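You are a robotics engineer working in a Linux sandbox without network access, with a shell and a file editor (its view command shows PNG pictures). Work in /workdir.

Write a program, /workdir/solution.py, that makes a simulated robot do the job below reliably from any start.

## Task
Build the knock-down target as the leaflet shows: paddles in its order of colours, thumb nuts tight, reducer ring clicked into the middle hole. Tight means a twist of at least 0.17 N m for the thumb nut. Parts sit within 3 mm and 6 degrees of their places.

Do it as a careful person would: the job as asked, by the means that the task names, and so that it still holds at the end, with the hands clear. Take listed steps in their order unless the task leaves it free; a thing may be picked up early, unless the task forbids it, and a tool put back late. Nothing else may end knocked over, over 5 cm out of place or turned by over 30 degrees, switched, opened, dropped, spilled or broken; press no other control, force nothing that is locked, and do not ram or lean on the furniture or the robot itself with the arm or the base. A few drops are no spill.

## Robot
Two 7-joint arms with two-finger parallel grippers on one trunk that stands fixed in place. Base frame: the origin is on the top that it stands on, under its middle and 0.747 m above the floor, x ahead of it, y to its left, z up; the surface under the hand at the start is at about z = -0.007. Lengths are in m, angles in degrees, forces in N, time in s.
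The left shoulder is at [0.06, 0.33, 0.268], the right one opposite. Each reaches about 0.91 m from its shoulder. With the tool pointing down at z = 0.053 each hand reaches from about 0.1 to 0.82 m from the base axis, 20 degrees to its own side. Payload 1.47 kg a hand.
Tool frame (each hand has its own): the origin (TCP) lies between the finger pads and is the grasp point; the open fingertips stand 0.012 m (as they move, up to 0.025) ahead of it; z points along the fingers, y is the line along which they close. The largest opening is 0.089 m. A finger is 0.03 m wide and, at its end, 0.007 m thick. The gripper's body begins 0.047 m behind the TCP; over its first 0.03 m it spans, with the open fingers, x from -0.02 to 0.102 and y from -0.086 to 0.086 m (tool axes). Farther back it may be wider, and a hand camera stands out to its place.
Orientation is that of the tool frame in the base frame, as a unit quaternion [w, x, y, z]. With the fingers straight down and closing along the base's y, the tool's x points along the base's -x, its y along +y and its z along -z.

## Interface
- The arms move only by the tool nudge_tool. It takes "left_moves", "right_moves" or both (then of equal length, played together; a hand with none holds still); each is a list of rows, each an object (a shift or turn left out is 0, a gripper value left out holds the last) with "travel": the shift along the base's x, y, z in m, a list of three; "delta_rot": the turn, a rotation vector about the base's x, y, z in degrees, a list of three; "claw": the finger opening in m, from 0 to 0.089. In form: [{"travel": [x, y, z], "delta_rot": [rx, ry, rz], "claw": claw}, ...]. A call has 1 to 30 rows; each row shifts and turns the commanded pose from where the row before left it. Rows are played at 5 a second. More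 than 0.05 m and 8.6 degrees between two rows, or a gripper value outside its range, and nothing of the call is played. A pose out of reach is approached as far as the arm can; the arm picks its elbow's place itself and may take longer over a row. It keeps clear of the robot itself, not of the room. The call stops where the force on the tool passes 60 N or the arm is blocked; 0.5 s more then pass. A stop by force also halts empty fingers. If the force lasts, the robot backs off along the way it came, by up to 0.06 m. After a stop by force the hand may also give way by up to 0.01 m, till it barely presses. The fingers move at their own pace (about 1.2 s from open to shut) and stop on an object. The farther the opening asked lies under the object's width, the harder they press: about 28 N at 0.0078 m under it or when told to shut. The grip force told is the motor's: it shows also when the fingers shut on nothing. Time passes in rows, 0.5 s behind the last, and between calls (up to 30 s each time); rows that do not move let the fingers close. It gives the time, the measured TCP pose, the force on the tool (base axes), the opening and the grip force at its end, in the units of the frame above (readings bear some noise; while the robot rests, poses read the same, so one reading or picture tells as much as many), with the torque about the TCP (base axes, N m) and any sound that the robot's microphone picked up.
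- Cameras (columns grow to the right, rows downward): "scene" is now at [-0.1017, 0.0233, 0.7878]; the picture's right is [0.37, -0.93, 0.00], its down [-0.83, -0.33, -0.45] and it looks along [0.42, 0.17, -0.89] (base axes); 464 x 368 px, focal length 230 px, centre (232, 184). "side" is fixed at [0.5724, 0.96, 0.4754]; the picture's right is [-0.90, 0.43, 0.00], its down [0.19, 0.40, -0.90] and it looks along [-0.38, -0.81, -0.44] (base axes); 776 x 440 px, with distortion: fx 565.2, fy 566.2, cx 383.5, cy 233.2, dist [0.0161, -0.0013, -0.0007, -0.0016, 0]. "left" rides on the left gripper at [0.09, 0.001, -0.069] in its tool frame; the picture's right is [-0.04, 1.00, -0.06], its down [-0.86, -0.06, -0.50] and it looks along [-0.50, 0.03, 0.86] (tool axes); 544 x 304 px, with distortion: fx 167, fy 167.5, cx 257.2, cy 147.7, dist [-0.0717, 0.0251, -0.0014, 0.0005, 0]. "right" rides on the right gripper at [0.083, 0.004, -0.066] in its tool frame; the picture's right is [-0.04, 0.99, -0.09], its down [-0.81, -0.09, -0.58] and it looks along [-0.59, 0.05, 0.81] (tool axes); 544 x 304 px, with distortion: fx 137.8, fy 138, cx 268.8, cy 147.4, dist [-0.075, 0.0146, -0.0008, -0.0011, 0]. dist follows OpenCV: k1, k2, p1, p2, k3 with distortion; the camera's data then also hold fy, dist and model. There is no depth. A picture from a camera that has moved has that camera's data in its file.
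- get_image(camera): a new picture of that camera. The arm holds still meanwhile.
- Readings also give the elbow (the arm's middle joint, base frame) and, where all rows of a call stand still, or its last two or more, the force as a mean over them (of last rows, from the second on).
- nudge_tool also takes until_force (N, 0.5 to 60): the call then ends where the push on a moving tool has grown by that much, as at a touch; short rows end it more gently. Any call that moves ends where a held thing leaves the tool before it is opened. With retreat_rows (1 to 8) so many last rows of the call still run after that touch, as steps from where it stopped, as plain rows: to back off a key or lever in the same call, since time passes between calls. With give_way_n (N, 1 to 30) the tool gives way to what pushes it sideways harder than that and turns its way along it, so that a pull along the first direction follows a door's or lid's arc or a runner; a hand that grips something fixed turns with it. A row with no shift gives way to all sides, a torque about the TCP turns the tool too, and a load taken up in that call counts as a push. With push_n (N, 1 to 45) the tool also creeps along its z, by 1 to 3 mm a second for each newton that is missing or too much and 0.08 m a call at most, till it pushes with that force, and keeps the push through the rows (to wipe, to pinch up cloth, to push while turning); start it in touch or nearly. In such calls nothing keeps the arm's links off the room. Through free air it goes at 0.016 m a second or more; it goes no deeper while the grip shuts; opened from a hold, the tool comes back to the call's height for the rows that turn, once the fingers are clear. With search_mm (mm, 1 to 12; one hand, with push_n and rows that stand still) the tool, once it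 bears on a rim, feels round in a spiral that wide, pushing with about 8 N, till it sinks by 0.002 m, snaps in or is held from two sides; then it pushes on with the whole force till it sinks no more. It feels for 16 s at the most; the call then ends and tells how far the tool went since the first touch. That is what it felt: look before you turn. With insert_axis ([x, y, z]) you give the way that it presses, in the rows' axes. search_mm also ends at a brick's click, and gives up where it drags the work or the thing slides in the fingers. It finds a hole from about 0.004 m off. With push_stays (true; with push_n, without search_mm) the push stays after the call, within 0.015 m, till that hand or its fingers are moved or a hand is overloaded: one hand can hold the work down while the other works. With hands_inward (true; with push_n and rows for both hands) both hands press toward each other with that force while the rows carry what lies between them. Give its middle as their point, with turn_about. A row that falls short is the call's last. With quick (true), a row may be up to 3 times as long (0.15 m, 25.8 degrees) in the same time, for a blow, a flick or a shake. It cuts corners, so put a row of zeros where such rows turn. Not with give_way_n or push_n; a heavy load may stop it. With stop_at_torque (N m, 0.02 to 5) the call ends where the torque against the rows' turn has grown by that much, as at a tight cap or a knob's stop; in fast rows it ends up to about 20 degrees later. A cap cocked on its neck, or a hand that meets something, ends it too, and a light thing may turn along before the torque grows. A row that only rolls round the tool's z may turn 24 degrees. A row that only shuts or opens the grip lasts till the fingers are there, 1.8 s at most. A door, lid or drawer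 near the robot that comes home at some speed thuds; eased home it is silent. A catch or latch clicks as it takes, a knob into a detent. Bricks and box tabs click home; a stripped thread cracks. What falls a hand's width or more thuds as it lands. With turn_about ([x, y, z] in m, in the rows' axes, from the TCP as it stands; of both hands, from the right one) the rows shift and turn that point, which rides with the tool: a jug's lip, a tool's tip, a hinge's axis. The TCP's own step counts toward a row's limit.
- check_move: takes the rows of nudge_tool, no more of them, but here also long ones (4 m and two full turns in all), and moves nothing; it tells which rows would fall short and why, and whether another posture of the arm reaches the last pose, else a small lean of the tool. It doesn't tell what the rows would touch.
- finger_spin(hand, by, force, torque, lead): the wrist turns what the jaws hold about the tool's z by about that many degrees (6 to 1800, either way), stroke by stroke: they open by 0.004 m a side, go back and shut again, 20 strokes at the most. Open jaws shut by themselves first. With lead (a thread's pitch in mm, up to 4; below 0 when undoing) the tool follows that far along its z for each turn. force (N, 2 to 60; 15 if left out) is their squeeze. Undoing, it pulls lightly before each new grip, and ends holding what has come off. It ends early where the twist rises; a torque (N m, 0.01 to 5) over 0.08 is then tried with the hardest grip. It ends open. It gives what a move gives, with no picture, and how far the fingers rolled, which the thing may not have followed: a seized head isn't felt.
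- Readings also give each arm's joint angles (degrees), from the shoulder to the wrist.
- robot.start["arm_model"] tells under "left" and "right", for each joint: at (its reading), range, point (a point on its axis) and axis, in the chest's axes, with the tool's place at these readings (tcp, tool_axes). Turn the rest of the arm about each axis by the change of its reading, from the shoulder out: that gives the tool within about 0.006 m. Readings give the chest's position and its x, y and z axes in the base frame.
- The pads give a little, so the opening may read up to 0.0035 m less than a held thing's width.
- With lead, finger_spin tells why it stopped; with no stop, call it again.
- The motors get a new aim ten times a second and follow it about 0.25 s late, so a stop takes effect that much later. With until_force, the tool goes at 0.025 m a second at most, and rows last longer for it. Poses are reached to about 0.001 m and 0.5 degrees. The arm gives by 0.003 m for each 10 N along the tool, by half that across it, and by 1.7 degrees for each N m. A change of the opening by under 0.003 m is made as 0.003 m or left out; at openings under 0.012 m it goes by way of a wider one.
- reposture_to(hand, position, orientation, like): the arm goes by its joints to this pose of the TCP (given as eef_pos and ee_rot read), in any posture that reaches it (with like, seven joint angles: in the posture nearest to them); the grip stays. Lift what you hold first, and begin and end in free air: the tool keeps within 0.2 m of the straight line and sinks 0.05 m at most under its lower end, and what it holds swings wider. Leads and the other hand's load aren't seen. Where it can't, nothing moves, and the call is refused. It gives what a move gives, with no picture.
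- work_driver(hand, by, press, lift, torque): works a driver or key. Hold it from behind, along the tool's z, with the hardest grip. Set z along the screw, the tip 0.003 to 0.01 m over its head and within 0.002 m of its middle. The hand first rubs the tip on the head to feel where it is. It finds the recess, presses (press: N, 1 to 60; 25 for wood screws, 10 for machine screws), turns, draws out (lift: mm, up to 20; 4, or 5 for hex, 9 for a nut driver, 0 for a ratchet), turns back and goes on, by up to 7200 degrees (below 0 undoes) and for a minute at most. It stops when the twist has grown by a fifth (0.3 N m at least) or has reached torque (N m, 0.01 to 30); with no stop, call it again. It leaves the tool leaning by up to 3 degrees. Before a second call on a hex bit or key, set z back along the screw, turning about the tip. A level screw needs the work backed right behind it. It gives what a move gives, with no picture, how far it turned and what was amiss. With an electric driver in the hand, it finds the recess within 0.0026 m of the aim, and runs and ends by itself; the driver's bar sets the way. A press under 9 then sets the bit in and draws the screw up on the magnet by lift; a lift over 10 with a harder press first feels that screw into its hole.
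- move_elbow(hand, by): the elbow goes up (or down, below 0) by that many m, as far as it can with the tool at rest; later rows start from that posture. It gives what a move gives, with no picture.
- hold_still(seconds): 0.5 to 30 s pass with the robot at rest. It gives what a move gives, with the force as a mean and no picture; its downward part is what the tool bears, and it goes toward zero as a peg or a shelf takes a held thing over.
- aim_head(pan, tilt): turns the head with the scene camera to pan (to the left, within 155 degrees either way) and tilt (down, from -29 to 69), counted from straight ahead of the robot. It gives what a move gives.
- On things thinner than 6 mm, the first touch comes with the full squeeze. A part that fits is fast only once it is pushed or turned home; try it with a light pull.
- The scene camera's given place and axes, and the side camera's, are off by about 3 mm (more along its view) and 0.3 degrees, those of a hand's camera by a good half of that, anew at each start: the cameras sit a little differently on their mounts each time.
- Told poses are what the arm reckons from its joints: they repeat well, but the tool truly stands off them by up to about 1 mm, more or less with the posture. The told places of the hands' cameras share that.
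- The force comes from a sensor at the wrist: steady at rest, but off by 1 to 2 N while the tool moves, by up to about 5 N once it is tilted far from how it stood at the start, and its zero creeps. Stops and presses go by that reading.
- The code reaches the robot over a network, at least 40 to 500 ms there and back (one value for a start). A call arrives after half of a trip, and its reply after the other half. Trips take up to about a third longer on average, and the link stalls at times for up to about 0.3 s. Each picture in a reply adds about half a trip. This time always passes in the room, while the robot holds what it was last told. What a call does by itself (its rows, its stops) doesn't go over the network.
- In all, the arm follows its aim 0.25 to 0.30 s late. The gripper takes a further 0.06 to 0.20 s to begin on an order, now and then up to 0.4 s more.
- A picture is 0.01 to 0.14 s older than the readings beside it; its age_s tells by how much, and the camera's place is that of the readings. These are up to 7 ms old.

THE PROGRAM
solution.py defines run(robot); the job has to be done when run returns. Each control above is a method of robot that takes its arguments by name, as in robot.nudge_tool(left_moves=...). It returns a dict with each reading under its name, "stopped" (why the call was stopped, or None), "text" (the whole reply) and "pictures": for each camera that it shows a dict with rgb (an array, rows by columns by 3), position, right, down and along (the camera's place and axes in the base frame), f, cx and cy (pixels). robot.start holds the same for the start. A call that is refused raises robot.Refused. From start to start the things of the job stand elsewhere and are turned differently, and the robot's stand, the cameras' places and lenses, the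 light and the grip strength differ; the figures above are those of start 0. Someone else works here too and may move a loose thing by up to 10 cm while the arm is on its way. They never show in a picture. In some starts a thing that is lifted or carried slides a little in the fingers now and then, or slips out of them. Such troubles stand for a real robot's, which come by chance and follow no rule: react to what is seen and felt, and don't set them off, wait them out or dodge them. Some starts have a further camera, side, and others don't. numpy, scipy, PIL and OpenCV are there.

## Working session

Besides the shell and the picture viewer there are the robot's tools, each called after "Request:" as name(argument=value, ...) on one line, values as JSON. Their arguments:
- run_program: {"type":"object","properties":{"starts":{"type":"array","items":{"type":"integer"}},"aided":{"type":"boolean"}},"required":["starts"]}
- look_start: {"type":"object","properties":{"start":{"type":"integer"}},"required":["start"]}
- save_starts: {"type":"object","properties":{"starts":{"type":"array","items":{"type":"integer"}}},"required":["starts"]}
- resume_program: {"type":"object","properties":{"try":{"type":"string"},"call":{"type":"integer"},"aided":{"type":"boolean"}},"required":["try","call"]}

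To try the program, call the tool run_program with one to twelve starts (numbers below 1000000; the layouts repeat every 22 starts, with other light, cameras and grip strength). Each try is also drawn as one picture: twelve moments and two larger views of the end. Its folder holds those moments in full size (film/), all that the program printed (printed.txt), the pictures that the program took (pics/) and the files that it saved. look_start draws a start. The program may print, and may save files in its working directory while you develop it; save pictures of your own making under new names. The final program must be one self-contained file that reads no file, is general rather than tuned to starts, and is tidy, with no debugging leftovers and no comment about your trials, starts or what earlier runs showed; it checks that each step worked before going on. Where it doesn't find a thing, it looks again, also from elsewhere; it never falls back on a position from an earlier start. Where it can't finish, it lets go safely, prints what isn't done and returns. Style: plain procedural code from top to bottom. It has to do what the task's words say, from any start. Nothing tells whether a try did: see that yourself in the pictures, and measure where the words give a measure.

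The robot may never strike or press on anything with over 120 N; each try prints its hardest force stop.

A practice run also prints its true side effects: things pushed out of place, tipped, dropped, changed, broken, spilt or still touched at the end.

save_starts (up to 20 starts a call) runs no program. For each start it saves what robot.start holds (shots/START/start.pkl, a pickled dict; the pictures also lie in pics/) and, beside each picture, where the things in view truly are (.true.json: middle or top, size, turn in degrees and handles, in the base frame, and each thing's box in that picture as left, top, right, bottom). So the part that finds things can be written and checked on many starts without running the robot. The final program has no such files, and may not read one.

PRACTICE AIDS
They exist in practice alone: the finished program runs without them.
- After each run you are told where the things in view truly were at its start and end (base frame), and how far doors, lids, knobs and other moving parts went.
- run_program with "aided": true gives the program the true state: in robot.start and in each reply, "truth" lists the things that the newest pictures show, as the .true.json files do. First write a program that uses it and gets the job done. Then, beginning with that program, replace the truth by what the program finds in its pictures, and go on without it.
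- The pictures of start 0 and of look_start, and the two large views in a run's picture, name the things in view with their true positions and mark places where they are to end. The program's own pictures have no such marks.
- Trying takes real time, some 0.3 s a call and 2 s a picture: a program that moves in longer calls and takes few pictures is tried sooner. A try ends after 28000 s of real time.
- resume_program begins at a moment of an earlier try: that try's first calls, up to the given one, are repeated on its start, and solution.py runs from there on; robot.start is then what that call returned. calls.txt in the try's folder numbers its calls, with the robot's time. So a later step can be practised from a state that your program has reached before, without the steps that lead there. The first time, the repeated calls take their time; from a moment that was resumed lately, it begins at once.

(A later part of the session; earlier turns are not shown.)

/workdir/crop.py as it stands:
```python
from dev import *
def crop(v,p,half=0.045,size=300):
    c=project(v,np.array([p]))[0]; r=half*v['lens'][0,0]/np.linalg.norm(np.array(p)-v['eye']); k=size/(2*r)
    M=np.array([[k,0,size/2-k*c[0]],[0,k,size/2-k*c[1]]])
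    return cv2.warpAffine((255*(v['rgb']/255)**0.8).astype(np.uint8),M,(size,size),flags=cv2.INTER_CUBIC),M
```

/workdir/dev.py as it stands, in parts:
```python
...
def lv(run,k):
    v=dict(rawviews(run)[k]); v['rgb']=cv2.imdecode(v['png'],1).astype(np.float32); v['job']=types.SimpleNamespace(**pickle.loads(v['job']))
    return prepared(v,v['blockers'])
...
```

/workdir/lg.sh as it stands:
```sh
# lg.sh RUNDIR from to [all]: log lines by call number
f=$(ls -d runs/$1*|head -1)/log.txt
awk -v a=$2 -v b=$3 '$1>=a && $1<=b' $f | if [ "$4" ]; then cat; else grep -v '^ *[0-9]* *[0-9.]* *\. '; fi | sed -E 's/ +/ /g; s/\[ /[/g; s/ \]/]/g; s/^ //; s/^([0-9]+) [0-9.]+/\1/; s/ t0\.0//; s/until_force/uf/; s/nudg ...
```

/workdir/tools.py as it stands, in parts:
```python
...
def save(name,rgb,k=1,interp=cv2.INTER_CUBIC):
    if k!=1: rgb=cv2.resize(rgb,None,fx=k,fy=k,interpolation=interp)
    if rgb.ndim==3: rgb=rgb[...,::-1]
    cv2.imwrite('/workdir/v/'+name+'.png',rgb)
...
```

```bash
cd /workdir; grep -n "ring" runs/035_start96/log.txt | cut -c1-220 | head -60; ls runs/035_start96
```

```text
140:  98  150.0     = fit ring sup 0.88 d [-0.  1.  0.] r[0. 0. 0.] at [ 424. -173.    0.] y0.0 t0.0 
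141:  98  150.0     = fit ring sup 0.82 d [3.7 1.1 0. ] r[0. 0. 0.] at [ 427.7 -172.9   18.3] y0.0 t0.0 
142:  98  150.0   = find_parts ring ['0.88 ']
507: 331  467.3         = fit ring sup 0.96 d [-0.4  0.9  0. ] r[0. 0. 0.] at [ 423.6 -173.1    0. ] y0.0 t0.0 
508: 331  467.3         = fit ring sup 0.91 d [1.4 0.6 0. ] r[0. 0. 0.] at [ 425.4 -173.4   18.3] y0.0 t0.0 
509: 331  467.3       = find_parts ring ['0.93 ']
1484:1123 1671.4 > do_step ring (28, 0, 40.5)
1497:1137 1684.8       = fit ring sup 0.72 d [-0.5 -1.2  0. ] r[0. 0. 0.] at [ 423.1 -174.3    0. ] y0.0 t0.0 
1498:1137 1684.8       = fit ring sup 0.96 d [-1.9 -5.2  0. ] r[0. 0. 0.] at [ 421.7 -178.3   18.3] y0.0 t0.0 
1499:1137 1684.8     = find_parts ring ['0.90 ']
1508:1143 1695.9   > pick left ring   
1512:1147 1699.3       = fit ring sup 0.72 d [-0.4 -0.1  0. ] r[0. 0. 0.] at [ 423.3 -174.4    0. ] y0.0 t0.0 
1513:1147 1699.3       = fit ring sup 0.96 d [-1.9 -4.4  0. ] r[0. 0. 0.] at [ 421.9 -178.8   18.3] y0.0 t0.0 
1514:1147 1699.3     = find_parts ring ['0.92 ']
1525:1156 1714.8   > insert left ring (28, 0, 40.5)
1538:1166 1727.5     = fit ring sup 0.70 d [ 3.5 -0.1  0. ] r[ 0.  0. -0.] at [372.2 162.8  43.3] y-62.7 t0.0 
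1540:1166 1727.5     > hover ring (28, 0, 40.5)
1552:1178 1735.7       = fit ring sup 0.80 d [ 3.7 -0.9  0. ] r[ 0.  0. -0.] at [372.4 161.9  43.3] y-62.7 t0.0 
1560:1182 1742.9   !!! do_step the ring does not sit in its place
1564:1184 1745.1 > do_step ring (28, 0, 40.5)
1565:1184 1745.1     > hover ring (28, 0, 40.5)
1576:1195 1752.6       = fit ring sup 0.95 d [3.1 0.1 0. ] r[ 0.  0. -0.] at [371.6 163.1  43.3] y-62.7 t0.0 
1584:1199 1759.8   > look_again ring (28, 0, 40.5)
1612:1227 1792.4       = find_parts ring []
1636:1256 1821.6   !!! do_step no loose ring is to be seen
1640:1258 1824.3 > do_step ring (28, 0, 40.5)
1641:1258 1824.3     > hover ring (28, 0, 40.5)
1654:1271 1836.8       = fit ring sup 0.76 d [2.6 0.3 0. ] r[0. 0. 0.] at [371.5 163.3  43.3] y-62.9 t0.0 
1662:1275 1845.0   > look_again ring (28, 0, 40.5)
1686:1300 1869.3       = find_parts ring []
1709:1328 1897.0   !!! do_step no loose ring is to be seen
1713:1330 1899.7 > do_step ring (28, 0, 40.5)
1714:1330 1899.7     > hover ring (28, 0, 40.5)
1728:1344 1912.8       = fit ring sup 0.95 d [2.4 0.1 0. ] r[ 0.  0. -0.] at [371.5 163.2  43.3] y-63.0 t0.0 
1736:1348 1920.4   > look_again ring (28, 0, 40.5)
1759:1372 1943.3       = find_parts ring []
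1783:1401 1971.9   !!! do_step no loose ring is to be seen
1787:1403 1974.5 > do_step ring (28, 0, 40.5)
1788:1403 1974.5     > hover ring (28, 0, 40.5)
1802:1417 1987.3       = fit ring sup 0.76 d [1.9 0.4 0. ] r[0. 0. 0.] at [370.5 163.3  43.3] y-62.9 t0.0 
1810:1421 1996.7   > look_again ring (28, 0, 40.5)
1834:1446 2021.0       = find_parts ring []
1858:1475 2049.5   !!! do_step no loose ring is to be seen
1862:1477 2052.2 > do_step ring (28, 0, 40.5)
1863:1477 2052.2     > hover ring (28, 0, 40.5)
1876:1490 2064.2       = fit ring sup 0.90 d [1.4 0.1 0. ] r[ 0.  0. -0.] at [369.8 163.5  43.3] y-63.0 t0.0 
1884:1494 2072.0   > look_again ring (28, 0, 40.5)
1907:1518 2095.2       = find_parts ring []
1930:1546 2124.5   !!! do_step no loose ring is to be seen
1934:1548 2127.1 > do_step ring (28, 0, 40.5)
1935:1548 2127.1     > hover ring (28, 0, 40.5)
1950:1563 2142.3       = fit ring sup 0.80 d [ 4.4 -0.3  0. ] r[ 0.  0. -0.] at [371.3 162.4  43.3] y-62.9 t0.0 
1958:1567 2149.9   > look_again ring (28, 0, 40.5)
1982:1592 2175.9       = find_parts ring []
2006:1621 2205.7   !!! do_step no loose ring is to be seen
2010:1623 2208.3 > do_step ring (28, 0, 40.5)
2011:1623 2208.3     > hover ring (28, 0, 40.5)
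2025:1637 2221.3       = fit ring sup 0.76 d [1.5 0.1 0. ] r[0. 0. 0.] at [370.4 163.   43.3] y-62.9 t0.0 
2033:1641 2229.7   > look_again ring (28, 0, 40.5)
2057:1666 2254.3       = find_parts ring []
calls.txt
film
film.png
log.txt
pics
printed.txt
solution.py
views.pkl
```

```bash
cd /workdir; W=230 sh lg.sh 035_start96 1136 1200 all
```

```text
1137 = look #100
1137 = fit ring sup 0.72 d [-0.5 -1.2 0.] r[0. 0. 0.] at [423.1 -174.3 0.] y0.0 
1137 = fit ring sup 0.96 d [-1.9 -5.2 0.] r[0. 0. 0.] at [421.7 -178.3 18.3] y0.0 
1137 = find_parts ring [0.90 ]
1138 . l 1 [422.3 -178.3 104.1] y75.1 t0.1 F [-0.5, 0.3, -0.8] M [-0.05, -0.1, 0.0] g 0.07 0.1 E2/47 
1139 . l 1 [422. -178.2 103.3] y75.1 t0.2 F [-0.7, 0.3, -1.3] M [-0.05, -0.13, 0.01] g 0.0311 0.1 E2/47 
1140 . l 10 uf: 6 [421.8 -178.2 55.6] y75.0 t0.2 F [-0.7, 0.3, -0.4] M [-0.05, -0.13, 0.02] g 0.0311 0.1 E2/45 
1141 . l 21 uf: 5 [422.4 -178.6 44.] y75.0 t0.2 F [-0.6, 0.7, -0.3] M [-0.15, -0.11, 0.03] g 0.0311 0.5 E2/45 @15 TOUCH
1141 = touch 0.6
1142 . l 1 [422.1 -178.2 43.9] y75.0 t0.2 F [-0.4, 0.6, -0.9] M [-0.08, -0.08, 0.02] g 0.0361 0.0 E2/45 
1143 . l 4 [421.7 -177.7 74.4] y75.0 t0.2 F [-0.5, 0.6, -0.9] M [-0.09, -0.1, 0.01] g 0.0361 0.2 E2/46 
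1143 = right_way_up True 
1143 > pick left ring 
1144 . l 1 [421.8 -177.9 73.5] y75.0 t0.2 F [-0.5, 0.4, -1.2] M [-0.05, -0.09, 0.02] g 0.07 0.0 E2/46 
1145 . l 2 [420.9 -178.9 118.4] y75.0 t0.2 F [-0.7, 0.8, -1.3] M [-0.12, -0.12, 0.02] g 0.07 0.0 E2/47 
1147 = look #101
1147 = fit ring sup 0.72 d [-0.4 -0.1 0.] r[0. 0. 0.] at [423.3 -174.4 0.] y0.0 
1147 = fit ring sup 0.96 d [-1.9 -4.4 0.] r[0. 0. 0.] at [421.9 -178.8 18.3] y0.0 
1147 = find_parts ring [0.92 ]
1148 . l 1 [420.9 -178.7 118.4] y75.0 t0.2 F [-0.7, 0.7, -1.2] M [-0.11, -0.11, 0.01] g 0.0451 0.1 E2/47 
1149 . l 13 uf: 6 [421.8 -178.8 53.1] y75.0 t0.1 F [-0.6, 0.2, -0.9] M [-0.03, -0.1, 0.02] g 0.0451 0.1 E2/45 
1150 . l 7 uf: 6 [422.6 -178. 33.8] y75.0 t0.2 F [-1.0, 0.7, -0.9] M [-0.1, -0.17, 0.02] g 0.0451 0.0 E2/45 
1151 . l 1 [422.5 -178. 33.9] y75.0 t0.2 F [-1.0, 0.7, -0.6] M [-0.09, -0.16, 0.02] g 0.0347 22.6 E2/45 
1152 . l 5 [422.1 -178.3 119.4] y75.0 t0.2 F [-0.7, 0.3, -1.2] M [-0.03, -0.13, 0.02] g 0.0347 22.5 E1/47 
1152 > carry left
1153 = way_round [array([444., 160.])]
1154 . l 8 [432.9 -5. 119.4] y48.7 t0.2 F [-1.1, 0.2, -1.0] M [-0.03, -0.18, 0.03] g 0.0347 22.1 E1/54 
1155 . l 8 [434.8 160. 118.4] y22.5 t0.2 F [-0.3, 0.4, -0.9] M [-0.07, -0.08, 0.01] g 0.0347 22.5 E-0/56 
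1156 . l 3 [369.4 163.4 118.6] y12.1 t0.1 F [-0.6, 0.6, -1.4] M [-0.09, -0.12, 0.02] g 0.0347 22.3 E-1/56 
1156 > insert left ring (28, 0, 40.5)
1158 = look #102
1158 = fit plate sup 0.88 d [0.9 0.2 0.] r[0. 0. -0.1] at [340. 164.5 45.7] y-2.8 
1159 . l 6 uf: 6 [369.9 163.2 91.5] y12.2 t0.1 F [-0.6, 0.7, -0.7] M [-0.1, -0.1, 0.01] g 0.0347 22.5 E-0/57 
1160 . l 1 [369.9 163. 86.9] y12.2 t0.1 F [-0.4, 0.6, -1.0] M [-0.09, -0.08, 0.02] g 0.0347 21.9 E-0/56 
1161 . l 13 uf: 6 [370.7 163.1 81.5] y12.2 t0.1 F [-0.5, 0.3, -0.6] M [-0.06, -0.12, 0.02] g 0.0347 22.5 E-0/57 @9 TOUCH
1162 . l 8 push_n: 8 [370.4 163.1 78.5] y12.3 t0.2 F [-3.0, 3.5, 8.8] M [-0.07, -0.11, 0.02] g 0.0339 19.5 E-0/56 
1162 = insert True [0.5 -0.2 2.5] r[0. -0.2 0.]
1162 > let_go left
1163 . l 1 [370. 163.2 78.4] y12.3 t0.2 F [-0.6, 0.6, -0.8] M [-0.09, -0.1, 0.01] g 0.0431 0.1 E-0/56 
1164 . l 5 [369.7 163.4 165.8] y12.3 t0.2 F [-0.9, 0.3, -1.4] M [-0.04, -0.15, 0.02] g 0.0431 0.1 E-1/56 
1166 = look #103
1166 = fit plate sup 0.91 d [-0.3 -0.3 0.] r[0. 0. 0.] at [339.6 164.3 45.7] y-2.7 
1166 = fit ring sup 0.70 d [3.5 -0.1 0.] r[0. 0. -0.] at [372.2 162.8 43.3] y-62.7 
1166 = seen_seated False
1166 > hover ring (28, 0, 40.5)
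1166 > ready left
1167 . l 1 [369.8 163.3 167.3] y12.3 t0.2 F [-0.6, 0.3, -0.9] M [-0.04, -0.1, 0.01] g 0.0431 0.1 E-1/56 
1168 . l 6 [339.6 164.3 188.6] y-30.6 t0.4 F [-0.3, 0.3, -0.9] M [-0.05, -0.06, 0.02] g 0.0431 0.1 E-0/56 
1169 . repos l 0 [339.5 163.9 189.5] y-30.5 t0.1 F [-0.5, 0.7, -0.9] M [-0.11, -0.1, 0.01] g 0.0431 0.0 E-0/55 
1172 = plan left grasp [368.7 162.9 77.] y-17.7 release [368.7 162.9 77.] y-17.7 t0.0 w35 checks 4
1173 . l 1 [339.4 164.2 190.6] y-30.5 t0.1 F [-0.3, 0.6, -1.3] M [-0.08, -0.06, 0.02] g 0.07 0.1 E-0/55 
1175 = look #104
1175 = fit plate sup 0.96 d [-0.6 -0.1 0.] r[0. 0. 0.] at [339.1 164.2 45.7] y-2.7 
1176 . l 2 [368.5 163.6 166.5] y-17.7 t0.5 F [-0.5, 0.2, -1.4] M [-0.01, -0.08, 0.03] g 0.07 0.1 E-0/56 
1178 = look #105
1178 = fit plate sup 0.90 d [0.5 -0.1 0.] r[0. 0. -0.] at [339.6 164.1 45.7] y-2.7 
1178 = fit ring sup 0.80 d [3.7 -0.9 0.] r[0. 0. -0.] at [372.4 161.9 43.3] y-62.7 
1178 = seen_seated True
1179 . l 1 [368. 162.9 146.1] y-17.9 t0.4 F [-0.5, 0.3, -0.6] M [-0.03, -0.08, 0.02] g 0.07 0.0 E-0/56 
1180 . l 1 [368.1 162.9 146.2] y-17.9 t0.3 F [-0.2, 0.5, -0.6] M [-0.06, -0.05, 0.02] g 0.016 0.0 E-0/56 
1181 . l 10 uf: 6 [369.2 162.7 97.8] y-17.9 t0.3 F [-0.7, 0.9, -0.5] M [-0.13, -0.12, 0.02] g 0.016 0.1 E-0/57 
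1182 . l 20 uf: 5 [369.9 162.6 93.7] y-17.8 t0.6 F [-0.6, 0.1, 0.6] M [-0.06, -0.17, 0.01] g 0.016 0.0 E-0/57 @8 TOUCH
1182 = touch 7.8
1182 = inspect False
1182 !!! do_step the ring does not sit in its place
1182 > back_off
1183 . l 1 [369.3 162.4 94.] y-17.8 t0.1 F [-0.1, -0.1, 0.2] M [0.0, -0.1, 0.01] g 0.0221 0.1 E-0/57 
1184 . l 3 [369.2 162.8 170.3] y-17.8 t0.2 F [-0.3, 0.4, -1.2] M [-0.05, -0.07, 0.01] g 0.0221 0.0 E-0/56 
1184 > do_step ring (28, 0, 40.5)
1184 > hover ring (28, 0, 40.5)
1184 > ready left
1185 . l 2 [339.2 164.5 189.5] y-30.3 t0.4 F [-0.1, 0.1, -0.6] M [-0.02, -0.06, 0.01] g 0.0221 0.0 E-0/55 
1186 . repos l 0 [339.4 164. 190.1] y-30.3 t0.4 F [-0.6, 0.4, -1.2] M [-0.05, -0.11, 0.02] g 0.0221 0.1 E-0/55 
1189 = plan left grasp [368.7 162.8 77.] y-2.7 release [368.7 162.8 77.] y-2.7 t0.0 w35 checks 3
1190 . l 1 [339.4 164. 190.1] y-30.7 t0.4 F [-0.9, 0.7, -0.9] M [-0.11, -0.15, 0.02] g 0.0692 0.0 E-0/55 
1192 = look #106
1192 = fit plate sup 0.97 d [-0.5 0.2 0.] r[0. 0. 0.] at [339.1 164.3 45.7] y-2.7 
1193 . l 4 [368.9 162.8 167.3] y-2.7 t0.4 F [-0.4, 0.5, -0.9] M [-0.08, -0.08, 0.02] g 0.0692 0.0 E-1/56 
1195 = look #107
1195 = fit plate sup 0.91 d [0.4 0.1 0.] r[0. 0. -0.] at [339.5 164.4 45.7] y-2.7 
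1195 = fit ring sup 0.95 d [3.1 0.1 0.] r[0. 0. -0.] at [371.6 163.1 43.3] y-62.7 
1195 = seen_seated True
1196 . l 1 [368.6 163.4 145.9] y-3.0 t0.4 F [-1.0, 0.5, -1.0] M [-0.08, -0.17, 0.02] g 0.0692 0.0 E-1/56 
1197 . l 1 [368.1 163.2 145.8] y-3.0 t0.4 F [-0.7, 0.2, -0.7] M [-0.03, -0.13, 0.02] g 0.016 0.1 E-1/56 
1198 . l 10 uf: 6 [368.6 163.1 97.6] y-3.0 t0.1 F [-0.6, 0.4, -1.0] M [-0.06, -0.11, 0.01] g 0.016 0.1 E-1/57 
1199 . l 20 uf: 5 [369.2 162.4 93.1] y-2.9 t0.4 F [-0.9, 0.7, 0.0] M [-0.06, -0.17, 0.02] g 0.016 0.5 E-0/57 @8 TOUCH
1199 = touch 7.2
1199 = inspect False
1199 > look_again ring (28, 0, 40.5)
1199 > ready right
1199 > park left
1200 . l 6 [367.6 163.1 300.6] y-2.9 t0.3 F [-0.6, 0.5, -1.1] M [-0.07, -0.1, 0.02] g 0.016 0.0 E-1/56 
```

```bash
cd /workdir; cat t33.py; for s in 88 89 90 91 92 93 94 95 96 97 98; do echo == $s; n=$(grep "> insert .* ring" runs/035_start$s/log.txt | head -1 | awk '{print $1}'); W=150 sh lg.sh 035_start$s $n $((n+45)) | grep -E 'insert|fit ring|touch|seen_seated|!!!' | head -12; done
```

```text
import sys
from dev import *
from crop import crop
rows=[]
for r,n,p in eval(sys.argv[1]):
    V=rawviews(r); p=np.array(p)
    ks=[k for k,v in enumerate(V) if v['n']>n][:40]
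    ok=[]
    for k in ks:
        v=lv(r,k); q=project(v,p[None])
        if in_picture(v,q,15)[0] and sample(v['clear'],q)[0]>.5: ok.append((np.linalg.norm(v['eye']-p),k))
    ks=sorted(k for d,k in sorted(ok)[:12])[:5]
    rows.append(np.hstack([crop(lv(r,k),p,.06,300)[0] for k in (ks*5)[:5]])); print(r,ks)
save('a',np.vstack(rows))
== 88
1022 > insert right ring (28, 0, 40.5)
1031 = insert True [4.2 -1.7 -0.7] r[1.1 -0.8 -2.1]
1035 = fit ring sup 0.95 d [1.2 -0.5 0.] r[0. 0. -0.] at [331.6 200.9 40.3] y59.2 
1035 = seen_seated True
1055 = touch 1.1
1060 = touch 0.9
1065 = touch 1.2
== 89
1127 > insert right ring (28, 0, 40.5)
1134 = insert True [-1.4 -4.4 2.7] r[2.3 -0.5 -3.5]
1138 = fit ring sup 0.77 d [1.8 -0. 0.] r[0. 0. -0.] at [329.6 211.6 43.8] y32.9 
1138 = seen_seated True
1158 = touch 7.1
1163 = touch 6.6
1168 = touch 7.1
== 90
1112 > insert right ring (28, 0, 40.5)
1119 = insert True [0.3 -0.1 0.5] r[-0. -0.2 -0.1]
1123 = fit ring sup 0.95 d [1.3 0.5 0.] r[0. 0. -0.] at [358.9 170.9 44.3] y47.3 
1123 = seen_seated True
1143 = touch 0.7
1148 = touch -0.2
== 91
1070 > insert right ring (28, 0, 40.5)
1076 = insert True [1.1 -0.5 -0.3] r[-0.5 -0.1 0.]
1080 = fit ring sup 1.00 d [0.7 0. 0.] r[0. 0. -0.] at [283.6 115.6 40.9] y22.0 
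1080 = seen_seated True
1100 = touch -0.0
== 92
1014 > insert left ring (28, 0, 40.5)
1022 = insert True [-9.7 -0.9 -0.4] r[-0.4 -0.5 -0.2]
1026 = fit ring sup 0.89 d [1.1 0.4 0.] r[0. 0. 0.] at [385.7 155.2 41.1] y-33.1 
1026 = seen_seated True
1042 = touch 1.4
1047 = touch 1.4
1053 = touch 0.1
== 93
1180 > insert left ring (28, 0, 40.5)
1189 = insert True [-2.1 -4.1 -3.3] r[-0.3 -0.6 1.7]
1193 = fit ring sup 0.83 d [1.3 0.1 0.] r[0. 0. 0.] at [323.1 243.4 40.7] y-32.5 
1193 = seen_seated True
1209 = touch 6.1
1214 = touch 5.6
1219 = touch 0.7
1225 = touch -0.4
== 94
1041 > insert right ring (28, 0, 40.5)
1048 = insert True [0.3 0.4 1.] r[0. 0.1 0.3]
1052 = fit ring sup 0.90 d [0.5 -0.2 0.] r[0. 0. -0.] at [357.9 190.4 38.5] y72.4 
1052 = seen_seated True
1072 = touch 1.1
1077 = touch 0.9
1082 = touch 1.0
== 95
1052 > insert left ring (28, 0, 40.5)
1059 = insert True [0.1 0.8 2.] r[-0.3 -0.2 -0.4]
1063 = fit ring sup 0.84 d [2. 0.1 0.] r[0. 0. 0.] at [336.4 231.8 38.6] y-68.5 
1063 = seen_seated True
1079 = touch 5.8
1084 = touch 5.5
1089 = touch 5.6
1094 = touch 0.7
== 96
1156 > insert left ring (28, 0, 40.5)
1162 = insert True [0.5 -0.2 2.5] r[0. -0.2 0.]
1166 = fit ring sup 0.70 d [3.5 -0.1 0.] r[0. 0. -0.] at [372.2 162.8 43.3] y-62.7 
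1166 = seen_seated False
1178 = fit ring sup 0.80 d [3.7 -0.9 0.] r[0. 0. -0.] at [372.4 161.9 43.3] y-62.7 
1178 = seen_seated True
1182 = touch 7.8
1182 !!! do_step the ring does not sit in its place
1195 = fit ring sup 0.95 d [3.1 0.1 0.] r[0. 0. -0.] at [371.6 163.1 43.3] y-62.7 
1195 = seen_seated True
1199 = touch 7.2
== 97
1023 > insert left ring (28, 0, 40.5)
1030 = insert True [-1.8 0.9 -0.6] r[-0. 0.6 0.]
1034 = fit ring sup 0.92 d [-0.5 0.2 0.] r[0. 0. -0.] at [326.3 167. 42.2] y-20.2 
1034 = seen_seated True
1050 = touch 0.1
== 98
1018 > insert left ring (28, 0, 40.5)
1025 = insert False [1.9 0.4 3.6] r[-0. -0.2 -0.4]
1039 = fit ring sup 0.86 d [3. -0.2 0.] r[0. 0. -0.] at [416.2 82.9 41.4] y18.6 
1039 = seen_seated True
1043 = touch 7.9
1043 !!! do_step the ring does not sit in its place
1056 = fit ring sup 0.71 d [2.5 -0.4 0.] r[0. 0. -0.] at [415.6 83. 41.4] y18.6 
1056 = seen_seated True
1060 = touch 7.3
```

```bash
cd /workdir; cat crop.py; cat > t34.py <<'E'
import sys
from dev import *
from crop import crop
rows=[]
for r,ks,p in eval(sys.argv[1]):
    rows.append(np.hstack([crop(lv(r,k),np.array(p),float(sys.argv[2]) if len(sys.argv)>2 else .04,380)[0] for k in ks]))
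save('a',np.vstack(rows))
E
python3 t34.py "[('035_start96',(101,102,103,105),(.369,.163,.05))]"; grep -n '"ring"' -A6 src/b_kit.py | head -40
```

```text
from dev import *
def crop(v,p,half=0.045,size=300):
    c=project(v,np.array([p]))[0]; r=half*v['lens'][0,0]/np.linalg.norm(np.array(p)-v['eye']); k=size/(2*r)
    M=np.array([[k,0,size/2-k*c[0]],[0,k,size/2-k*c[1]]])
    return cv2.warpAffine((255*(v['rgb']/255)**0.8).astype(np.uint8),M,(size,size),flags=cv2.INTER_CUBIC),M
30:    "ring": {"colour": "purple", "levels": (9, 15), "period": 0, "grip": (0, 8.5, 33.6, 9), "yaws": ANY_YAW,
31-             "body": [post(0, 0, 16.7, 6.5, 16), post(0, 0, 13, 0, 6.5)], "extras": [post(0, 0, 15, 0, 17.6)],
32-             "bore": 10, "collar": 29.7},
33-    "nut": {"colour": "warm", "levels": (12, 16), "period": 0, "grip": (0, 4, 24.2, 9), "yaws": ANY_YAW,
34-            "body": [post(0, 0, 12, 4.2, 15.8), post(0, 0, 6.5, 0, 4.2)],
35-            "marks": [(0, 0, 2.9, 15.8), (0, 0, 2.9, 0)], "bore": 5, "collar": 17.5},
36-    "spacer": {"colour": "dark", "levels": (5, 30), "period": 0, "grip": (0, 20, 16, 9), "yaws": ANY_YAW,
```

```bash
cd /workdir; for s in 88 92 93 95; do echo == $s; n=$(grep "> insert .* ring" runs/035_start$s/log.txt | head -1 | awk '{print $1}'); W=260 sh lg.sh 035_start$s $((n+4)) $((n+11)) all | cut -c1-250; done
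```

```text
== 88
1026 . r 1 [330. 201.2 82.8] y164.4 t0.1 F [-0.2, -0.2, -0.3] M [0.04, -0.04, 0.0] g 0.0325 27.4 E-1/48 
1027 . r 1 [331.2 201.1 82.8] y164.4 t0.1 F [0.0, -0.2, -0.1] M [0.05, -0.03, 0.0] g 0.0325 26.5 E-1/48 
1028 . r 1 [331.2 201.4 83.7] y163.9 t0.1 F [-0.1, -0.3, 0.0] M [0.05, -0.04, -0.01] g 0.0325 28.1 E-1/48 
1029 . r 13 uf: 6 [331.2 202.3 77.6] y163.9 t0.1 F [-0.2, -0.4, 0.4] M [0.06, -0.03, 0.0] g 0.0325 27.5 E-1/48 @10 TOUCH
1030 . r 8 push_n: 8 [331.5 202.1 77.3] y164.0 F [-0.9, -3.8, 8.1] M [-0.08, 0.06, 0.04] g 0.0325 27.6 E-1/48 
1031 . r 8 push_n: 8, search_mm: 4 [334.8 199.8 72.] y162.2 t1.3 F [0.0, -0.4, 1.3] M [0.0, 0.0, 0.0] g 0.0313 25.4 E-1/48 the right tool went since the first touch: [0.0034, -0.0022, -0.0054] @8 it sank and bears again, or is held from two sides
1031 = insert True [4.2 -1.7 -0.7] r[1.1 -0.8 -2.1]
1031 > let_go right
1032 . r 1 [334.8 199.8 71.9] y162.2 t1.3 F [0.1, -0.3, -0.2] M [0.05, -0.01, 0.0] g 0.0403 0.1 E-1/48 
1033 . r 5 [334.1 198. 161.4] y162.2 t1.3 F [0.0, 0.1, 0.0] M [-0.01, -0.03, 0.0] g 0.0403 0.0 E-1/51 
== 92
1018 . l 1 [389.5 155.8 83.4] y12.1 t0.4 F [-0.3, -0.1, -0.3] M [0.01, -0.05, -0.01] g 0.0333 24.0 E-0/56 
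1019 . l 1 [389.6 154.6 83.3] y12.1 t0.5 F [0.2, -0.7, -0.5] M [0.1, 0.02, 0.0] g 0.0333 23.6 E-0/56 
1020 . l 13 uf: 6 [389.8 154.7 78.3] y12.2 t0.5 F [-0.2, -0.2, 0.3] M [0.02, -0.02, -0.01] g 0.0333 23.8 E-0/56 @9 TOUCH
1021 . l 8 push_n: 8 [390.3 154.3 78.2] y12.2 t0.7 F [-2.0, 0.5, 8.0] M [-0.02, -0.11, -0.01] g 0.0333 23.5 E-0/56 
1022 . l 8 push_n: 8, search_mm: 4 [379.9 154.1 72.8] y11.9 t0.9 F [1.1, -0.6, -0.6] M [-0.06, -0.02, -0.01] g 0.0324 27.2 E-0/56 the left tool went since the first touch: [-0.0105, -0.0002, -0.0055] @8 it sank and bears again, or is held from two si
1022 = insert True [-9.7 -0.9 -0.4] r[-0.4 -0.5 -0.2]
1022 > let_go left
1023 . l 1 [379.9 154.2 72.7] y11.9 t0.9 F [0.1, -0.1, -0.8] M [0.0, 0.0, -0.01] g 0.0411 0.1 E-0/56 
1024 . l 5 [379.6 155.1 163.] y12.1 t0.9 F [-0.2, -0.3, -0.3] M [0.04, -0.04, -0.01] g 0.0411 0.0 E-1/56 
== 93
1184 . l 1 [322.2 244.2 82.8] y27.9 t0.3 F [-0.1, 0.6, 0.4] M [-0.11, 0.0, -0.05] g 0.0332 23.4 E-11/54 
1185 . l 1 [322.2 245.3 82.7] y28.0 t0.3 F [-0.2, 0.2, 0.4] M [-0.06, -0.02, -0.05] g 0.0332 24.2 E-11/54 
1186 . l 1 [322.3 245.2 82.8] y27.9 t0.3 F [-0.1, 0.3, 0.5] M [-0.06, -0.01, -0.05] g 0.0332 24.6 E-11/54 
1187 . l 13 uf: 6 [322.4 244.4 77.2] y27.4 t0.5 F [-0.3, 0.4, 0.6] M [-0.09, -0.04, -0.05] g 0.0332 24.3 E-11/54 @9 TOUCH
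1188 . l 8 push_n: 8 [323. 244.2 76.9] y27.4 t0.7 F [-1.6, 0.0, 7.7] M [-0.14, -0.03, -0.06] g 0.0332 24.2 E-11/54 
1189 . l 8 push_n: 8, search_mm: 4 [319.8 240.7 69.4] y29.4 t0.6 F [1.4, -2.2, 8.2] M [-0.1, 0.16, 0.0] g 0.0316 19.7 E-10/54 the left tool went since the first touch: [-0.0031, -0.0036, -0.0073]
1189 = insert True [-2.1 -4.1 -3.3] r[-0.3 -0.6 1.7]
1189 > let_go left
1190 . l 1 [319.7 241. 69.3] y29.4 t0.5 F [0.0, 0.5, 0.1] M [-0.09, 0.0, -0.04] g 0.0409 0.0 E-10/54 
1191 . l 5 [316.5 243.2 156.] y29.4 t0.6 F [0.0, 0.3, 0.0] M [-0.07, 0.02, -0.05] g 0.0409 0.1 E-14/50 
== 95
1056 . l 1 [334.9 231.7 81.] y21.3 F [-0.1, -0.1, -0.2] M [0.0, -0.03, 0.03] g 0.0312 27.3 E-12/54 
1057 . l 13 uf: 6 [335.7 231.7 75.6] y21.3 F [-0.4, -0.4, 1.0] M [0.03, -0.04, 0.02] g 0.0312 27.5 E-12/54 @9 TOUCH
1058 . l 8 push_n: 8 [336.8 231.1 75.2] y21.3 t0.5 F [0.5, 0.2, 6.7] M [0.05, -0.16, 0.05] g 0.0312 27.6 E-11/54 
1059 . l 8 push_n: 8, search_mm: 4 [335. 232.8 72.4] y21.1 t0.4 F [-1.5, -5.6, 6.7] M [-0.03, -0.02, 0.01] g 0.03 24.5 E-11/54 the left tool went since the first touch: [-0.002, 0.0015, -0.0028]
1059 = insert True [0.1 0.8 2.] r[-0.3 -0.2 -0.4]
1059 > let_go left
1060 . l 1 [334.9 232.8 72.3] y21.1 t0.4 F [-0.1, -0.3, 0.0] M [0.04, -0.03, 0.02] g 0.0391 0.1 E-11/54 
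1061 . l 5 [333.1 236.9 158.6] y21.6 F [0.0, -0.4, 0.0] M [0.05, -0.01, 0.03] g 0.0391 0.1 E-14/51 
1063 = look #96
1063 = fit plate sup 0.95 d [-0.3 -0.2 0.] r[0. 0. -0.] at [308.6 228.7 40.8] y6.5 
1063 = fit ring sup 0.84 d [2. 0.1 0.] r[0. 0. 0.] at [336.4 231.8 38.6] y-68.5 
1063 = seen_seated True
1063 > click_in ring (28, 0, 40.5)
1063 > ready left
```

View /workdir/v/a.png

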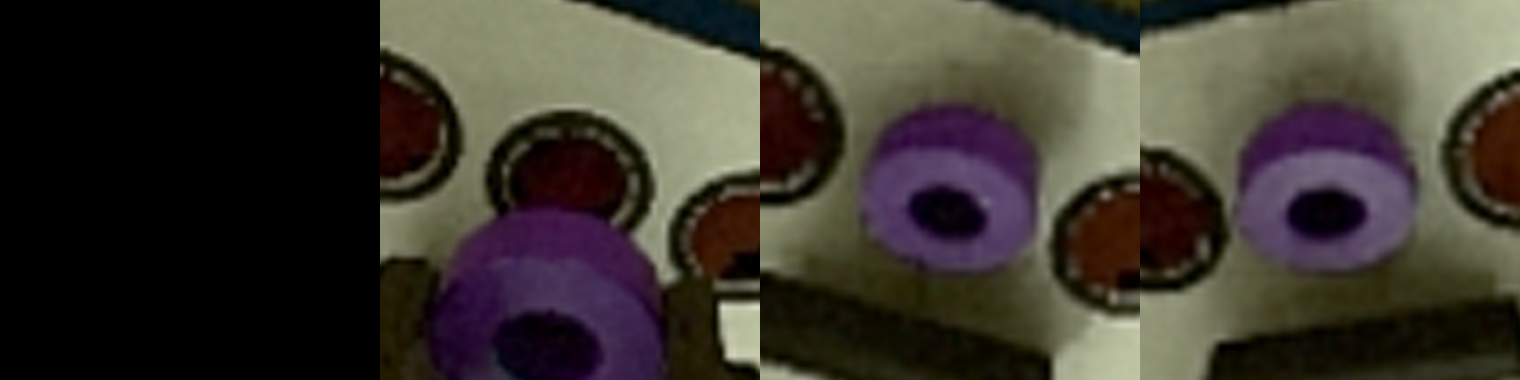

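```bash
cd /workdir; cat src/b_kit.py
```

```text
# ---------------------------------------------------------------- the kit
# Nominal sizes in mm, from the middle of each part's underside; the kit's true scale is measured.
# colour and levels: the part's colour, and two heights at which it shows;
# period: the turn after which the part looks the same, 0 for a round one;
# grip: where along x the fingers close, how high their tips stay, the width there, how far aside they may close;
# yaws: the tool's yaws on the part; body: what makes the silhouette; extras: what else is in a hand's way;
# trim: the same, but of another colour; marks: dark circles (x, y, radius, z); bore: the radius of a middle hole;
# collar: a finger opening that passes the collar under the part but not its head.

STUDS = [(53, 108), (-53, 108), (-53, -108), (53, -108)]
LANES = [80, 40, 0, -40, -80]
ANY_YAW = tuple(range(0, 360, 15))
KIT = {
    "back": {"colour": "blue", "levels": (2, 7), "period": 180,
             "body": [box(-65, 65, -120, 120, 0, 7.5), box(-51, -46, -97, 97, 4, 30)],
             "extras": [box(-51, -29, -97, 97, 0, 30.5)],
             "trim": [post(-40, y, 3, 0, 40) for y in (-60, 60)] + [post(x, y, 3, 0, 58) for x, y in STUDS]},
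    "plate": {"colour": "pale", "levels": (3, 3), "period": 360, "grip": (-8, 6, 12, 15), "yaws": (-90, 90),
              "body": [box(-65, 65, -120, 120, 2.8, 3)], "extras": [box(-65, 65, -120, 120, 0, 3)],
              "trim": [box(-14, -2, -33, 33, 0, 22)], "marks": [(28, y, 17.2, 3) for y in LANES]},
    "strip": {"colour": "green", "levels": (3, 11), "period": 180, "grip": (0, 4, 24, 40), "yaws": (-90, 90),
              "body": [box(-11.9, 11.9, -94.9, 94.9, 0.8, 11.7)]},
    "bar": {"colour": "pale", "levels": (11, 11), "period": 180, "grip": (0, 2, 22, 35), "yaws": (-90, 90),
            "body": [box(-11, 11, -97, 97, 10.8, 11)], "extras": [box(-11, 11, -97, 97, 0, 11)],
            "marks": [(0, y, 3.5, 11) for y in (-60, 60)]},
    "paddle": {"colour": "warm", "levels": (3, 9), "period": 360, "grip": (-8, 2, 12.2, 6), "yaws": (0, 180),
               "body": [post(28.5, 0, 15.6, 0.2, 9.9), box(-39.5, 28, -5.7, 5.7, 0.2, 9.9), roller(-39.5, 5, 4.8, 27)]},
    "ring": {"colour": "purple", "levels": (9, 15), "period": 0, "grip": (0, 8.5, 33.6, 9), "yaws": ANY_YAW,
             "body": [post(0, 0, 16.7, 6.5, 16), post(0, 0, 13, 0, 6.5)], "extras": [post(0, 0, 15, 0, 17.6)],
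             "bore": 10, "collar": 29.7},
    "nut": {"colour": "warm", "levels": (12, 16), "period": 0, "grip": (0, 4, 24.2, 9), "yaws": ANY_YAW,
            "body": [post(0, 0, 12, 4.2, 15.8), post(0, 0, 6.5, 0, 4.2)],
            "marks": [(0, 0, 2.9, 15.8), (0, 0, 2.9, 0)], "bore": 5, "collar": 17.5},
    "spacer": {"colour": "dark", "levels": (5, 30), "period": 0, "grip": (0, 20, 16, 9), "yaws": ANY_YAW,
               "body": [post(0, 0, 7.9, 0.5, 35.3)]},
}


def top_of(kind, scale):
    solids = solids_of([{"kind": kind, "pose": frame()}], scale)
    return max((middle + abs(axes) @ half)[2] for _, axes, middle, half in solids)


def end_for_end(kind, pose, scale):
    return pose @ frame((0, 0, top_of(kind, scale)), turn((180, 0, 0)))


def ways_up(kind, pose, scale):
    """The pose, and for a part whose ends differ also the pose with its ends swapped."""
    return [pose, end_for_end(kind, pose, scale)] if "collar" in KIT[kind] else [pose]


def solids_of(things, scale):
    return [solid for thing in things for part in ("body", "extras", "trim")
            for solid in placed(KIT[thing["kind"]].get(part, []), thing["pose"], scale)]
```

```bash
cd /workdir; for s in 88 95 89; do echo == $s; n=$(grep "> click_in" runs/035_start$s/log.txt | head -1 | awk '{print $1}'); W=260 sh lg.sh 035_start$s $((n+12)) $((n+50)) all | grep -E 'push_n|uf: 52|= touch|!!!|snap' | cut -c1-230; done; echo; for f in runs/02[0467]_*/log.txt; do n=$(grep "> insert .* ring" $f | head -1 | awk '{print $1}'); [ "$n" ] && echo $f $(awk -v a=$n '$1>=a' $f | grep -E 'search_mm|= touch|= insert' | sed -E 's/.*search_mm.*/SEARCH/; s/.*= touch//; s/.*= insert//; s/ r\[.*//' | head -8| tr '\n' ' '); done
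```

```text
== 88
1055 = touch 1.1
1056 . l 8 push_n: 15 [331.9 200.8 82.6] y-15.5 t0.2 F [-5.8, 2.7, 16.6] M [0.16, 0.12, 0.0] g 0.0161 0.8 E-9/55 
1060 = touch 0.9
1061 . l 8 push_n: 28 [332. 201.6 82.3] y-16.0 t0.3 F [-10.4, 3.8, 28.1] M [0.15, 0.3, -0.02] g 0.0164 1.1 E-8/55 
1065 = touch 1.2
1066 . l 8 push_n: 40 [331.9 201. 81.6] y-15.7 t0.2 F [0.1, -0.3, -0.5] M [0.03, 0.03, -0.01] g 0.0161 0.0 E-8/55 heard: snap
1070 = touch -0.2
== 95
1079 = touch 5.8
1080 . l 8 push_n: 15 [338.9 230.9 84.] y-8.8 t0.8 F [1.4, 0.9, 14.4] M [0.21, -0.15, 0.02] g 0.0163 1.0 E-8/55 
1084 = touch 5.5
1085 . l 8 push_n: 28 [336.3 231.1 83.9] y-8.1 t0.6 F [-4.2, 2.5, 26.3] M [0.17, -0.09, 0.06] g 0.0163 0.9 E-7/55 
1089 = touch 5.6
1090 . l 8 push_n: 40 [339.9 230.8 84.] y-8.4 t0.6 F [-5.2, 5.0, 38.7] M [0.22, 0.0, 0.03] g 0.0123 2.3 E-7/55 
1094 = touch 0.7
1095 . l 8 push_n: 45 [334.4 230.7 79.1] y-8.5 t0.3 F [-0.2, 0.2, 0.5] M [0.01, 0.0, 0.03] g 0.0156 0.5 E-7/56 heard: snap
== 89
1158 = touch 7.1
1159 . l 8 push_n: 15 [332.2 209.9 92.4] y-12.1 t1.2 F [1.2, 1.7, 14.5] M [0.14, -0.24, -0.01] g 0.0166 1.0 E-9/55 
1163 = touch 6.6
1164 . l 8 push_n: 28 [330.8 209.7 92.4] y-12.4 t0.5 F [-3.8, 3.4, 25.9] M [0.15, -0.13, 0.03] g 0.0115 0.3 E-9/55 
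1168 = touch 7.1
1169 . l 8 push_n: 40 [332. 209.7 91.7] y-11.9 t1.1 F [-6.6, 7.4, 40.9] M [0.3, -0.17, -0.01] g 0.0221 5.4 E-9/55 
1174 = touch 7.4
1175 . l 8 push_n: 45 [333. 209.8 92.1] y-11.9 t1.2 F [-9.7, 8.9, 44.8] M [0.28, 0.1, 0.06] g 0.0166 5.5 E-8/55 
1179 = touch 7.2
1180 . l 29 uf: 52 [330.7 209.9 92.5] y-12.1 t0.8 F [0.4, 0.6, 1.0] M [-0.09, 0.02, -0.01] g 0.0147 0.1 E-8/55 @23 TOUCH
1180 !!! click_in the ring does not click in

runs/020_start11/log.txt True [-0.3 -0.2 4.2] 2.9 1.6
runs/020_start3/log.txt True [0.7 0.1 0.9] 3.0 1.6
runs/020_start4/log.txt SEARCH True [-2.3 -1.1 0.8] 2.7 2.7 2.7 2.9 1.4
runs/020_start7/log.txt True [ 0.6 -0.3 0.9] 3.1 2.6 2.8 1.6
runs/020_start9/log.txt True [-0.3 -0.5 4.4] 2.9 2.1 1.9
runs/024_start44/log.txt SEARCH True [-0.5 -3.4 0.3] 1.0 1.2 -0.2
runs/024_start56/log.txt SEARCH True [-5. -1.3 -1.1] 1.6 1.4 1.4 0.3 0.3
runs/024_start57/log.txt True [ 1.4 -0.4 0.8] 1.3 1.2 -0.1
runs/024_start58/log.txt True [ 0.1 -0.2 0.1] 1.1 1.2 1.2 0.1 -0.0
runs/024_start59/log.txt True [ 1. -0.1 0.4] 1.1 1.3 -0.2
runs/024_start60/log.txt True [ 1.2 -0. 0.7] 1.0 0.9 -0.5
runs/026_start62/log.txt SEARCH True [-2.4 -0.4 0.5] 1.0 1.0 1.1 -0.2
runs/026_start63/log.txt True [-0.7 0.1 -0.1] 1.3 0.1
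runs/026_start65/log.txt True [1.1 0.1 1. ] 1.4 1.1 1.2 -0.0
runs/026_start67/log.txt True [-0.6 0.6 0.6] 1.2 -0.0
runs/026_start68/log.txt SEARCH True [-2. -0.2 -0.9] -0.1
runs/026_start71/log.txt True [-0.6 -0.3 0.7] 1.1 0.8 0.8 -0.5
runs/026_start74/log.txt True [-0.7 -0.2 2.7] 6.0 1.2 0.1
runs/026_start76/log.txt SEARCH True [-4.6 -0.9 -0.7] 0.2
runs/026_start83/log.txt SEARCH True [-4.3 7.2 0.3] 1.0 1.0 1.1 -0.3
```

```bash
cd /workdir; cat src/f_plan.py | head -150; cat build.sh
```

```text
# ---------------------------------------------------------------- planning grips and ways

SPARE = 0.01
CARRY_HEIGHT = 0.085
UPRIGHT, LEANING, STEEP = (0,), (0, 15, 30, 45, -20), (65, 70)


def points_on(boxes, step):
    clouds = []
    for _, axes, middle, half in boxes:
        cloud = np.stack(np.meshgrid(*[np.linspace(-1, 1, int(2 * size / step) + 2) for size in half]), -1)
        clouds.append(cloud[abs(cloud).max(-1) == 1] * half @ axes.T + middle)
    return np.concatenate(clouds)


def width_of(job, kind):
    return KIT[kind]["grip"][2] * job.scale / 1000


def grip_at(point, width, yaw, lean, aside):
    """A grip on a point of a part: the tool's pose in the part's frame, and the fingers' opening before and after."""
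    depth = 0 if lean in STEEP else 0.005
    pose = tool_at(point, yaw) @ frame((aside, 0, 0), turn((0, lean, 0))) @ frame((0, 0, depth - fingertip(width)))
    return {"pose": pose, "width": width, "spare": SPARE, "least": width, "yaw": yaw, "style": (lean, aside),
            "cost": abs(lean) / 12 + (aside != 0)}


def grips_on(job, kind, leans, sides=(0,)):
    """The ways to grip a part from above."""
    x, tips, width, aside = np.array(KIT[kind]["grip"]) * job.scale / 1000
    heights = {lean: max(tips, 0.002 + 0.015 * abs(np.sin(np.radians(lean)))) + 0.005 for lean in leans}
    return [grip_at((x, 0, heights[lean]), width, yaw, lean, side * aside)
            for yaw, lean, side in itertools.product(KIT[kind]["yaws"], leans, sides)]


def steep_grips(job, kind, upside_down=False):
    """Grips so nearly level that they hold a round part both standing and lying, with the fingers just off the top."""
    width, tips = width_of(job, kind), KIT[kind]["grip"][1] * job.scale / 1000
    grips = [grip_at((0, 0, max(tips + 0.005, 0.0018 + 0.015 * np.sin(np.radians(lean)))), width, yaw, lean,
                     width / 2 - 0.0015 - 0.015 * np.cos(np.radians(lean)))
             for yaw, lean in itertools.product(ANY_YAW, STEEP)]
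    if upside_down:
        return [dict(grip, pose=end_for_end(kind, frame(), job.scale) @ grip["pose"], yaw=-grip["yaw"])
                for grip in grips]
    return grips


def on_its_side(job, kind):
    """The pose of a round part that lies along x with its middle over the origin."""
    return frame((-top_of(kind, job.scale) / 2, 0, width_of(job, kind) / 2), turn((0, 90, 0)))


def side_grips(job, kind):
    """The ways to grip a round part that lies on its side: across it, or by its ends."""
    across, length, grips = width_of(job, kind), top_of(kind, job.scale), []
    for yaw, aside in itertools.product((0, 90, 180, 270), (0, 0.009, -0.009)):
        width, lift = (length, 0.007) if yaw % 180 else (across, 0.003)
        for lean, high in [(0, 1), (55, 0)] + [(lean, 0) for lean in LEANING]:
            height = max(across / 2 + high * lift, 0.0055 + 0.0135 * abs(np.sin(np.radians(lean))))
            grip = grip_at((0, 0, height), width, yaw, lean, aside)
            grips.append(dict(grip, pose=inverse(on_its_side(job, kind)) @ grip["pose"], style=len(grips),
                              cost=grip["cost"] + high))
    return grips


def rough_grips(job, thing):
    """Upright grips across a part however it lies, as deep as there is room; it may turn as the fingers close."""
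    solids, others, grips = solids_of([thing], job.scale), solids_of(others_than(job, thing), job.scale), []
    cloud = points_on(solids, 0.002)
    cloud = cloud[distance_to(solids, cloud) < 0.0005]
    x, y = np.linalg.eigh(np.cov(cloud[:, :2].T))[1][:, 1]
    for yaw, share, spare in itertools.product((0, 180), np.linspace(-1, 1, 13), (SPARE, 0.005)):
        middle = flat(*middle_of(job, thing)[:2, 3], 0, np.degrees(np.arctan2(y, x)) + yaw)
        local = apply(inverse(middle), cloud)
        along = share * min(np.ptp(local[:, 0]) / 2, 0.06)
        _, across, up = local[abs(local[:, 0] - along) < 0.015].T
        width = min(np.ptp(across), 0.06)
        fingers = points_on(finger_solids(width + spare), 0.008)
        for depth in np.arange(min(up.max() - 0.001, 0.02), 0.0025, -0.001):
            grip = grip_at((along, across.min() + width / 2, up.max() - depth + 0.005), width, 0, 0, 0)
            if distance_to(others, apply(middle @ grip["pose"], fingers)).min() > 0.001:
                grips.append(dict(grip, pose=inverse(thing["pose"]) @ middle @ grip["pose"], style=len(grips),
                                  spare=spare, least=0.009, cost=0.05 / depth + 0.01 / spare + 3 * share ** 2))
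                break
    return [grip for grip in grips if grip["width"] < 0.06]


def others_than(job, thing):
    return assembly(job) + [other for other in job.loose if other is not thing]


def awkwardness(job, hand, pose, opening, things):
    """How much is against having the open hand at this pose; infinite where it would touch something."""
    fingers, body = apply(pose, points_on(finger_solids(opening), 0.008)), apply(pose, points_on(HAND, 0.014))
    roll, wrist = abs(wrist_roll(hand, pose)), pose @ WRIST
    cramped = tilt_of(pose) < 130 and (from_shoulder(hand, wrist)[0] < 0.27 or on_map(job.clutter, wrist[:3, 3]) < 0.03)
    if fingers[:, 2].min() < -0.0005 or body[:, 2].min() < 0.012 or roll > 160 or cramped:
        return np.inf
    solids = solids_of([thing for thing in things if apart(thing["pose"], pose) < 0.3], job.scale)
    room = min(distance_to(solids, fingers[fingers[:, 2] < 0.085]).min(initial=1),
               distance_to(solids, body[body[:, 2] < 0.095]).min(initial=1) - 0.006, body[:, 2].min() - 0.011)
    if room < 0.001 or np.min(on_map(job.clutter, body) + 0.5 * body[:, 2]) < 0.005:
        return np.inf
    overhang = sum(np.max(0.03 - on_map(job.clutter, part) - 0.3 * part[:, 2], initial=0) for part in (body, fingers))
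    return (max(0.008 - room, 0) / 0.003) ** 2 + overhang / 0.02 + (roll / 160) ** 4


def way_through(*ends):
    """The tool's poses down to each end and up again, with some room to correct."""
    shifts = [(0, 0, 0.09), (0.004, 0.004, 0), (-0.004, 0.004, 0), (0, -0.005, 0), (0, 0, 0.09)]
    return [shifted(end, shift) for end in ends for shift in shifts]


def best_grip(job, hand, thing, place, grips):
    """The best way for the hand to bring the part to the place, as (grip, turn of the part there), or None.

    Each further attempt leaves more to chance, so that a grip that has failed is not chosen over and over.
    """
    others, period = others_than(job, thing), KIT[thing["kind"]]["period"] or 15
    whims = 0.5 * job.attempt * np.random.default_rng(job.attempt).random(len(grips))
    poses, costs = {}, {}
    for k, grip in enumerate(grips):
        for end, part in (("grasp", thing["pose"]), ("release", place)):
            pose = poses[end, k] = part @ grip["pose"]
            costs[end, k] = (awkwardness(job, hand, pose, grip["width"] + grip["spare"], others)
                             + grip["cost"] + whims[k])
        costs["release", k] -= 5 * pose[:2, 0] @ (job.back - place)[:2, 3]

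    def cost(pair):
        return sum(costs[end] for end in pair) + np.ptp([wrist_roll(hand, poses[end]) for end in pair]) / 240

    @functools.lru_cache(None)
    def reached(*ends):
        return in_reach(job, hand, way_through(*[poses[end] for end in ends]))

    pairs = [(("grasp", i), ("release", k)) for (i, first), (k, second) in itertools.product(enumerate(grips), repeat=2)
             if first["style"] == second["style"] and (second["yaw"] - first["yaw"]) % period == 0]
    for grasp, release in sorted((pair for pair in pairs if cost(pair) < np.inf), key=cost):
        if reached(grasp) and reached(release) and reached(grasp, release):
            return grips[grasp[1]], flat(0, 0, 0, grips[release[1]]["yaw"] - grips[grasp[1]]["yaw"])
    return None


def strain(hand, *poses):
    """How far the poses lie outside the arm's comfortable range; infinite if out of its reach."""
    distances = [from_shoulder(hand, pose)[0] for pose in poses]
    if max(distances) > 0.82:
        return np.inf
cd /workdir; cat src/*.py harness.py > solution.py; python -c "import solution"
```

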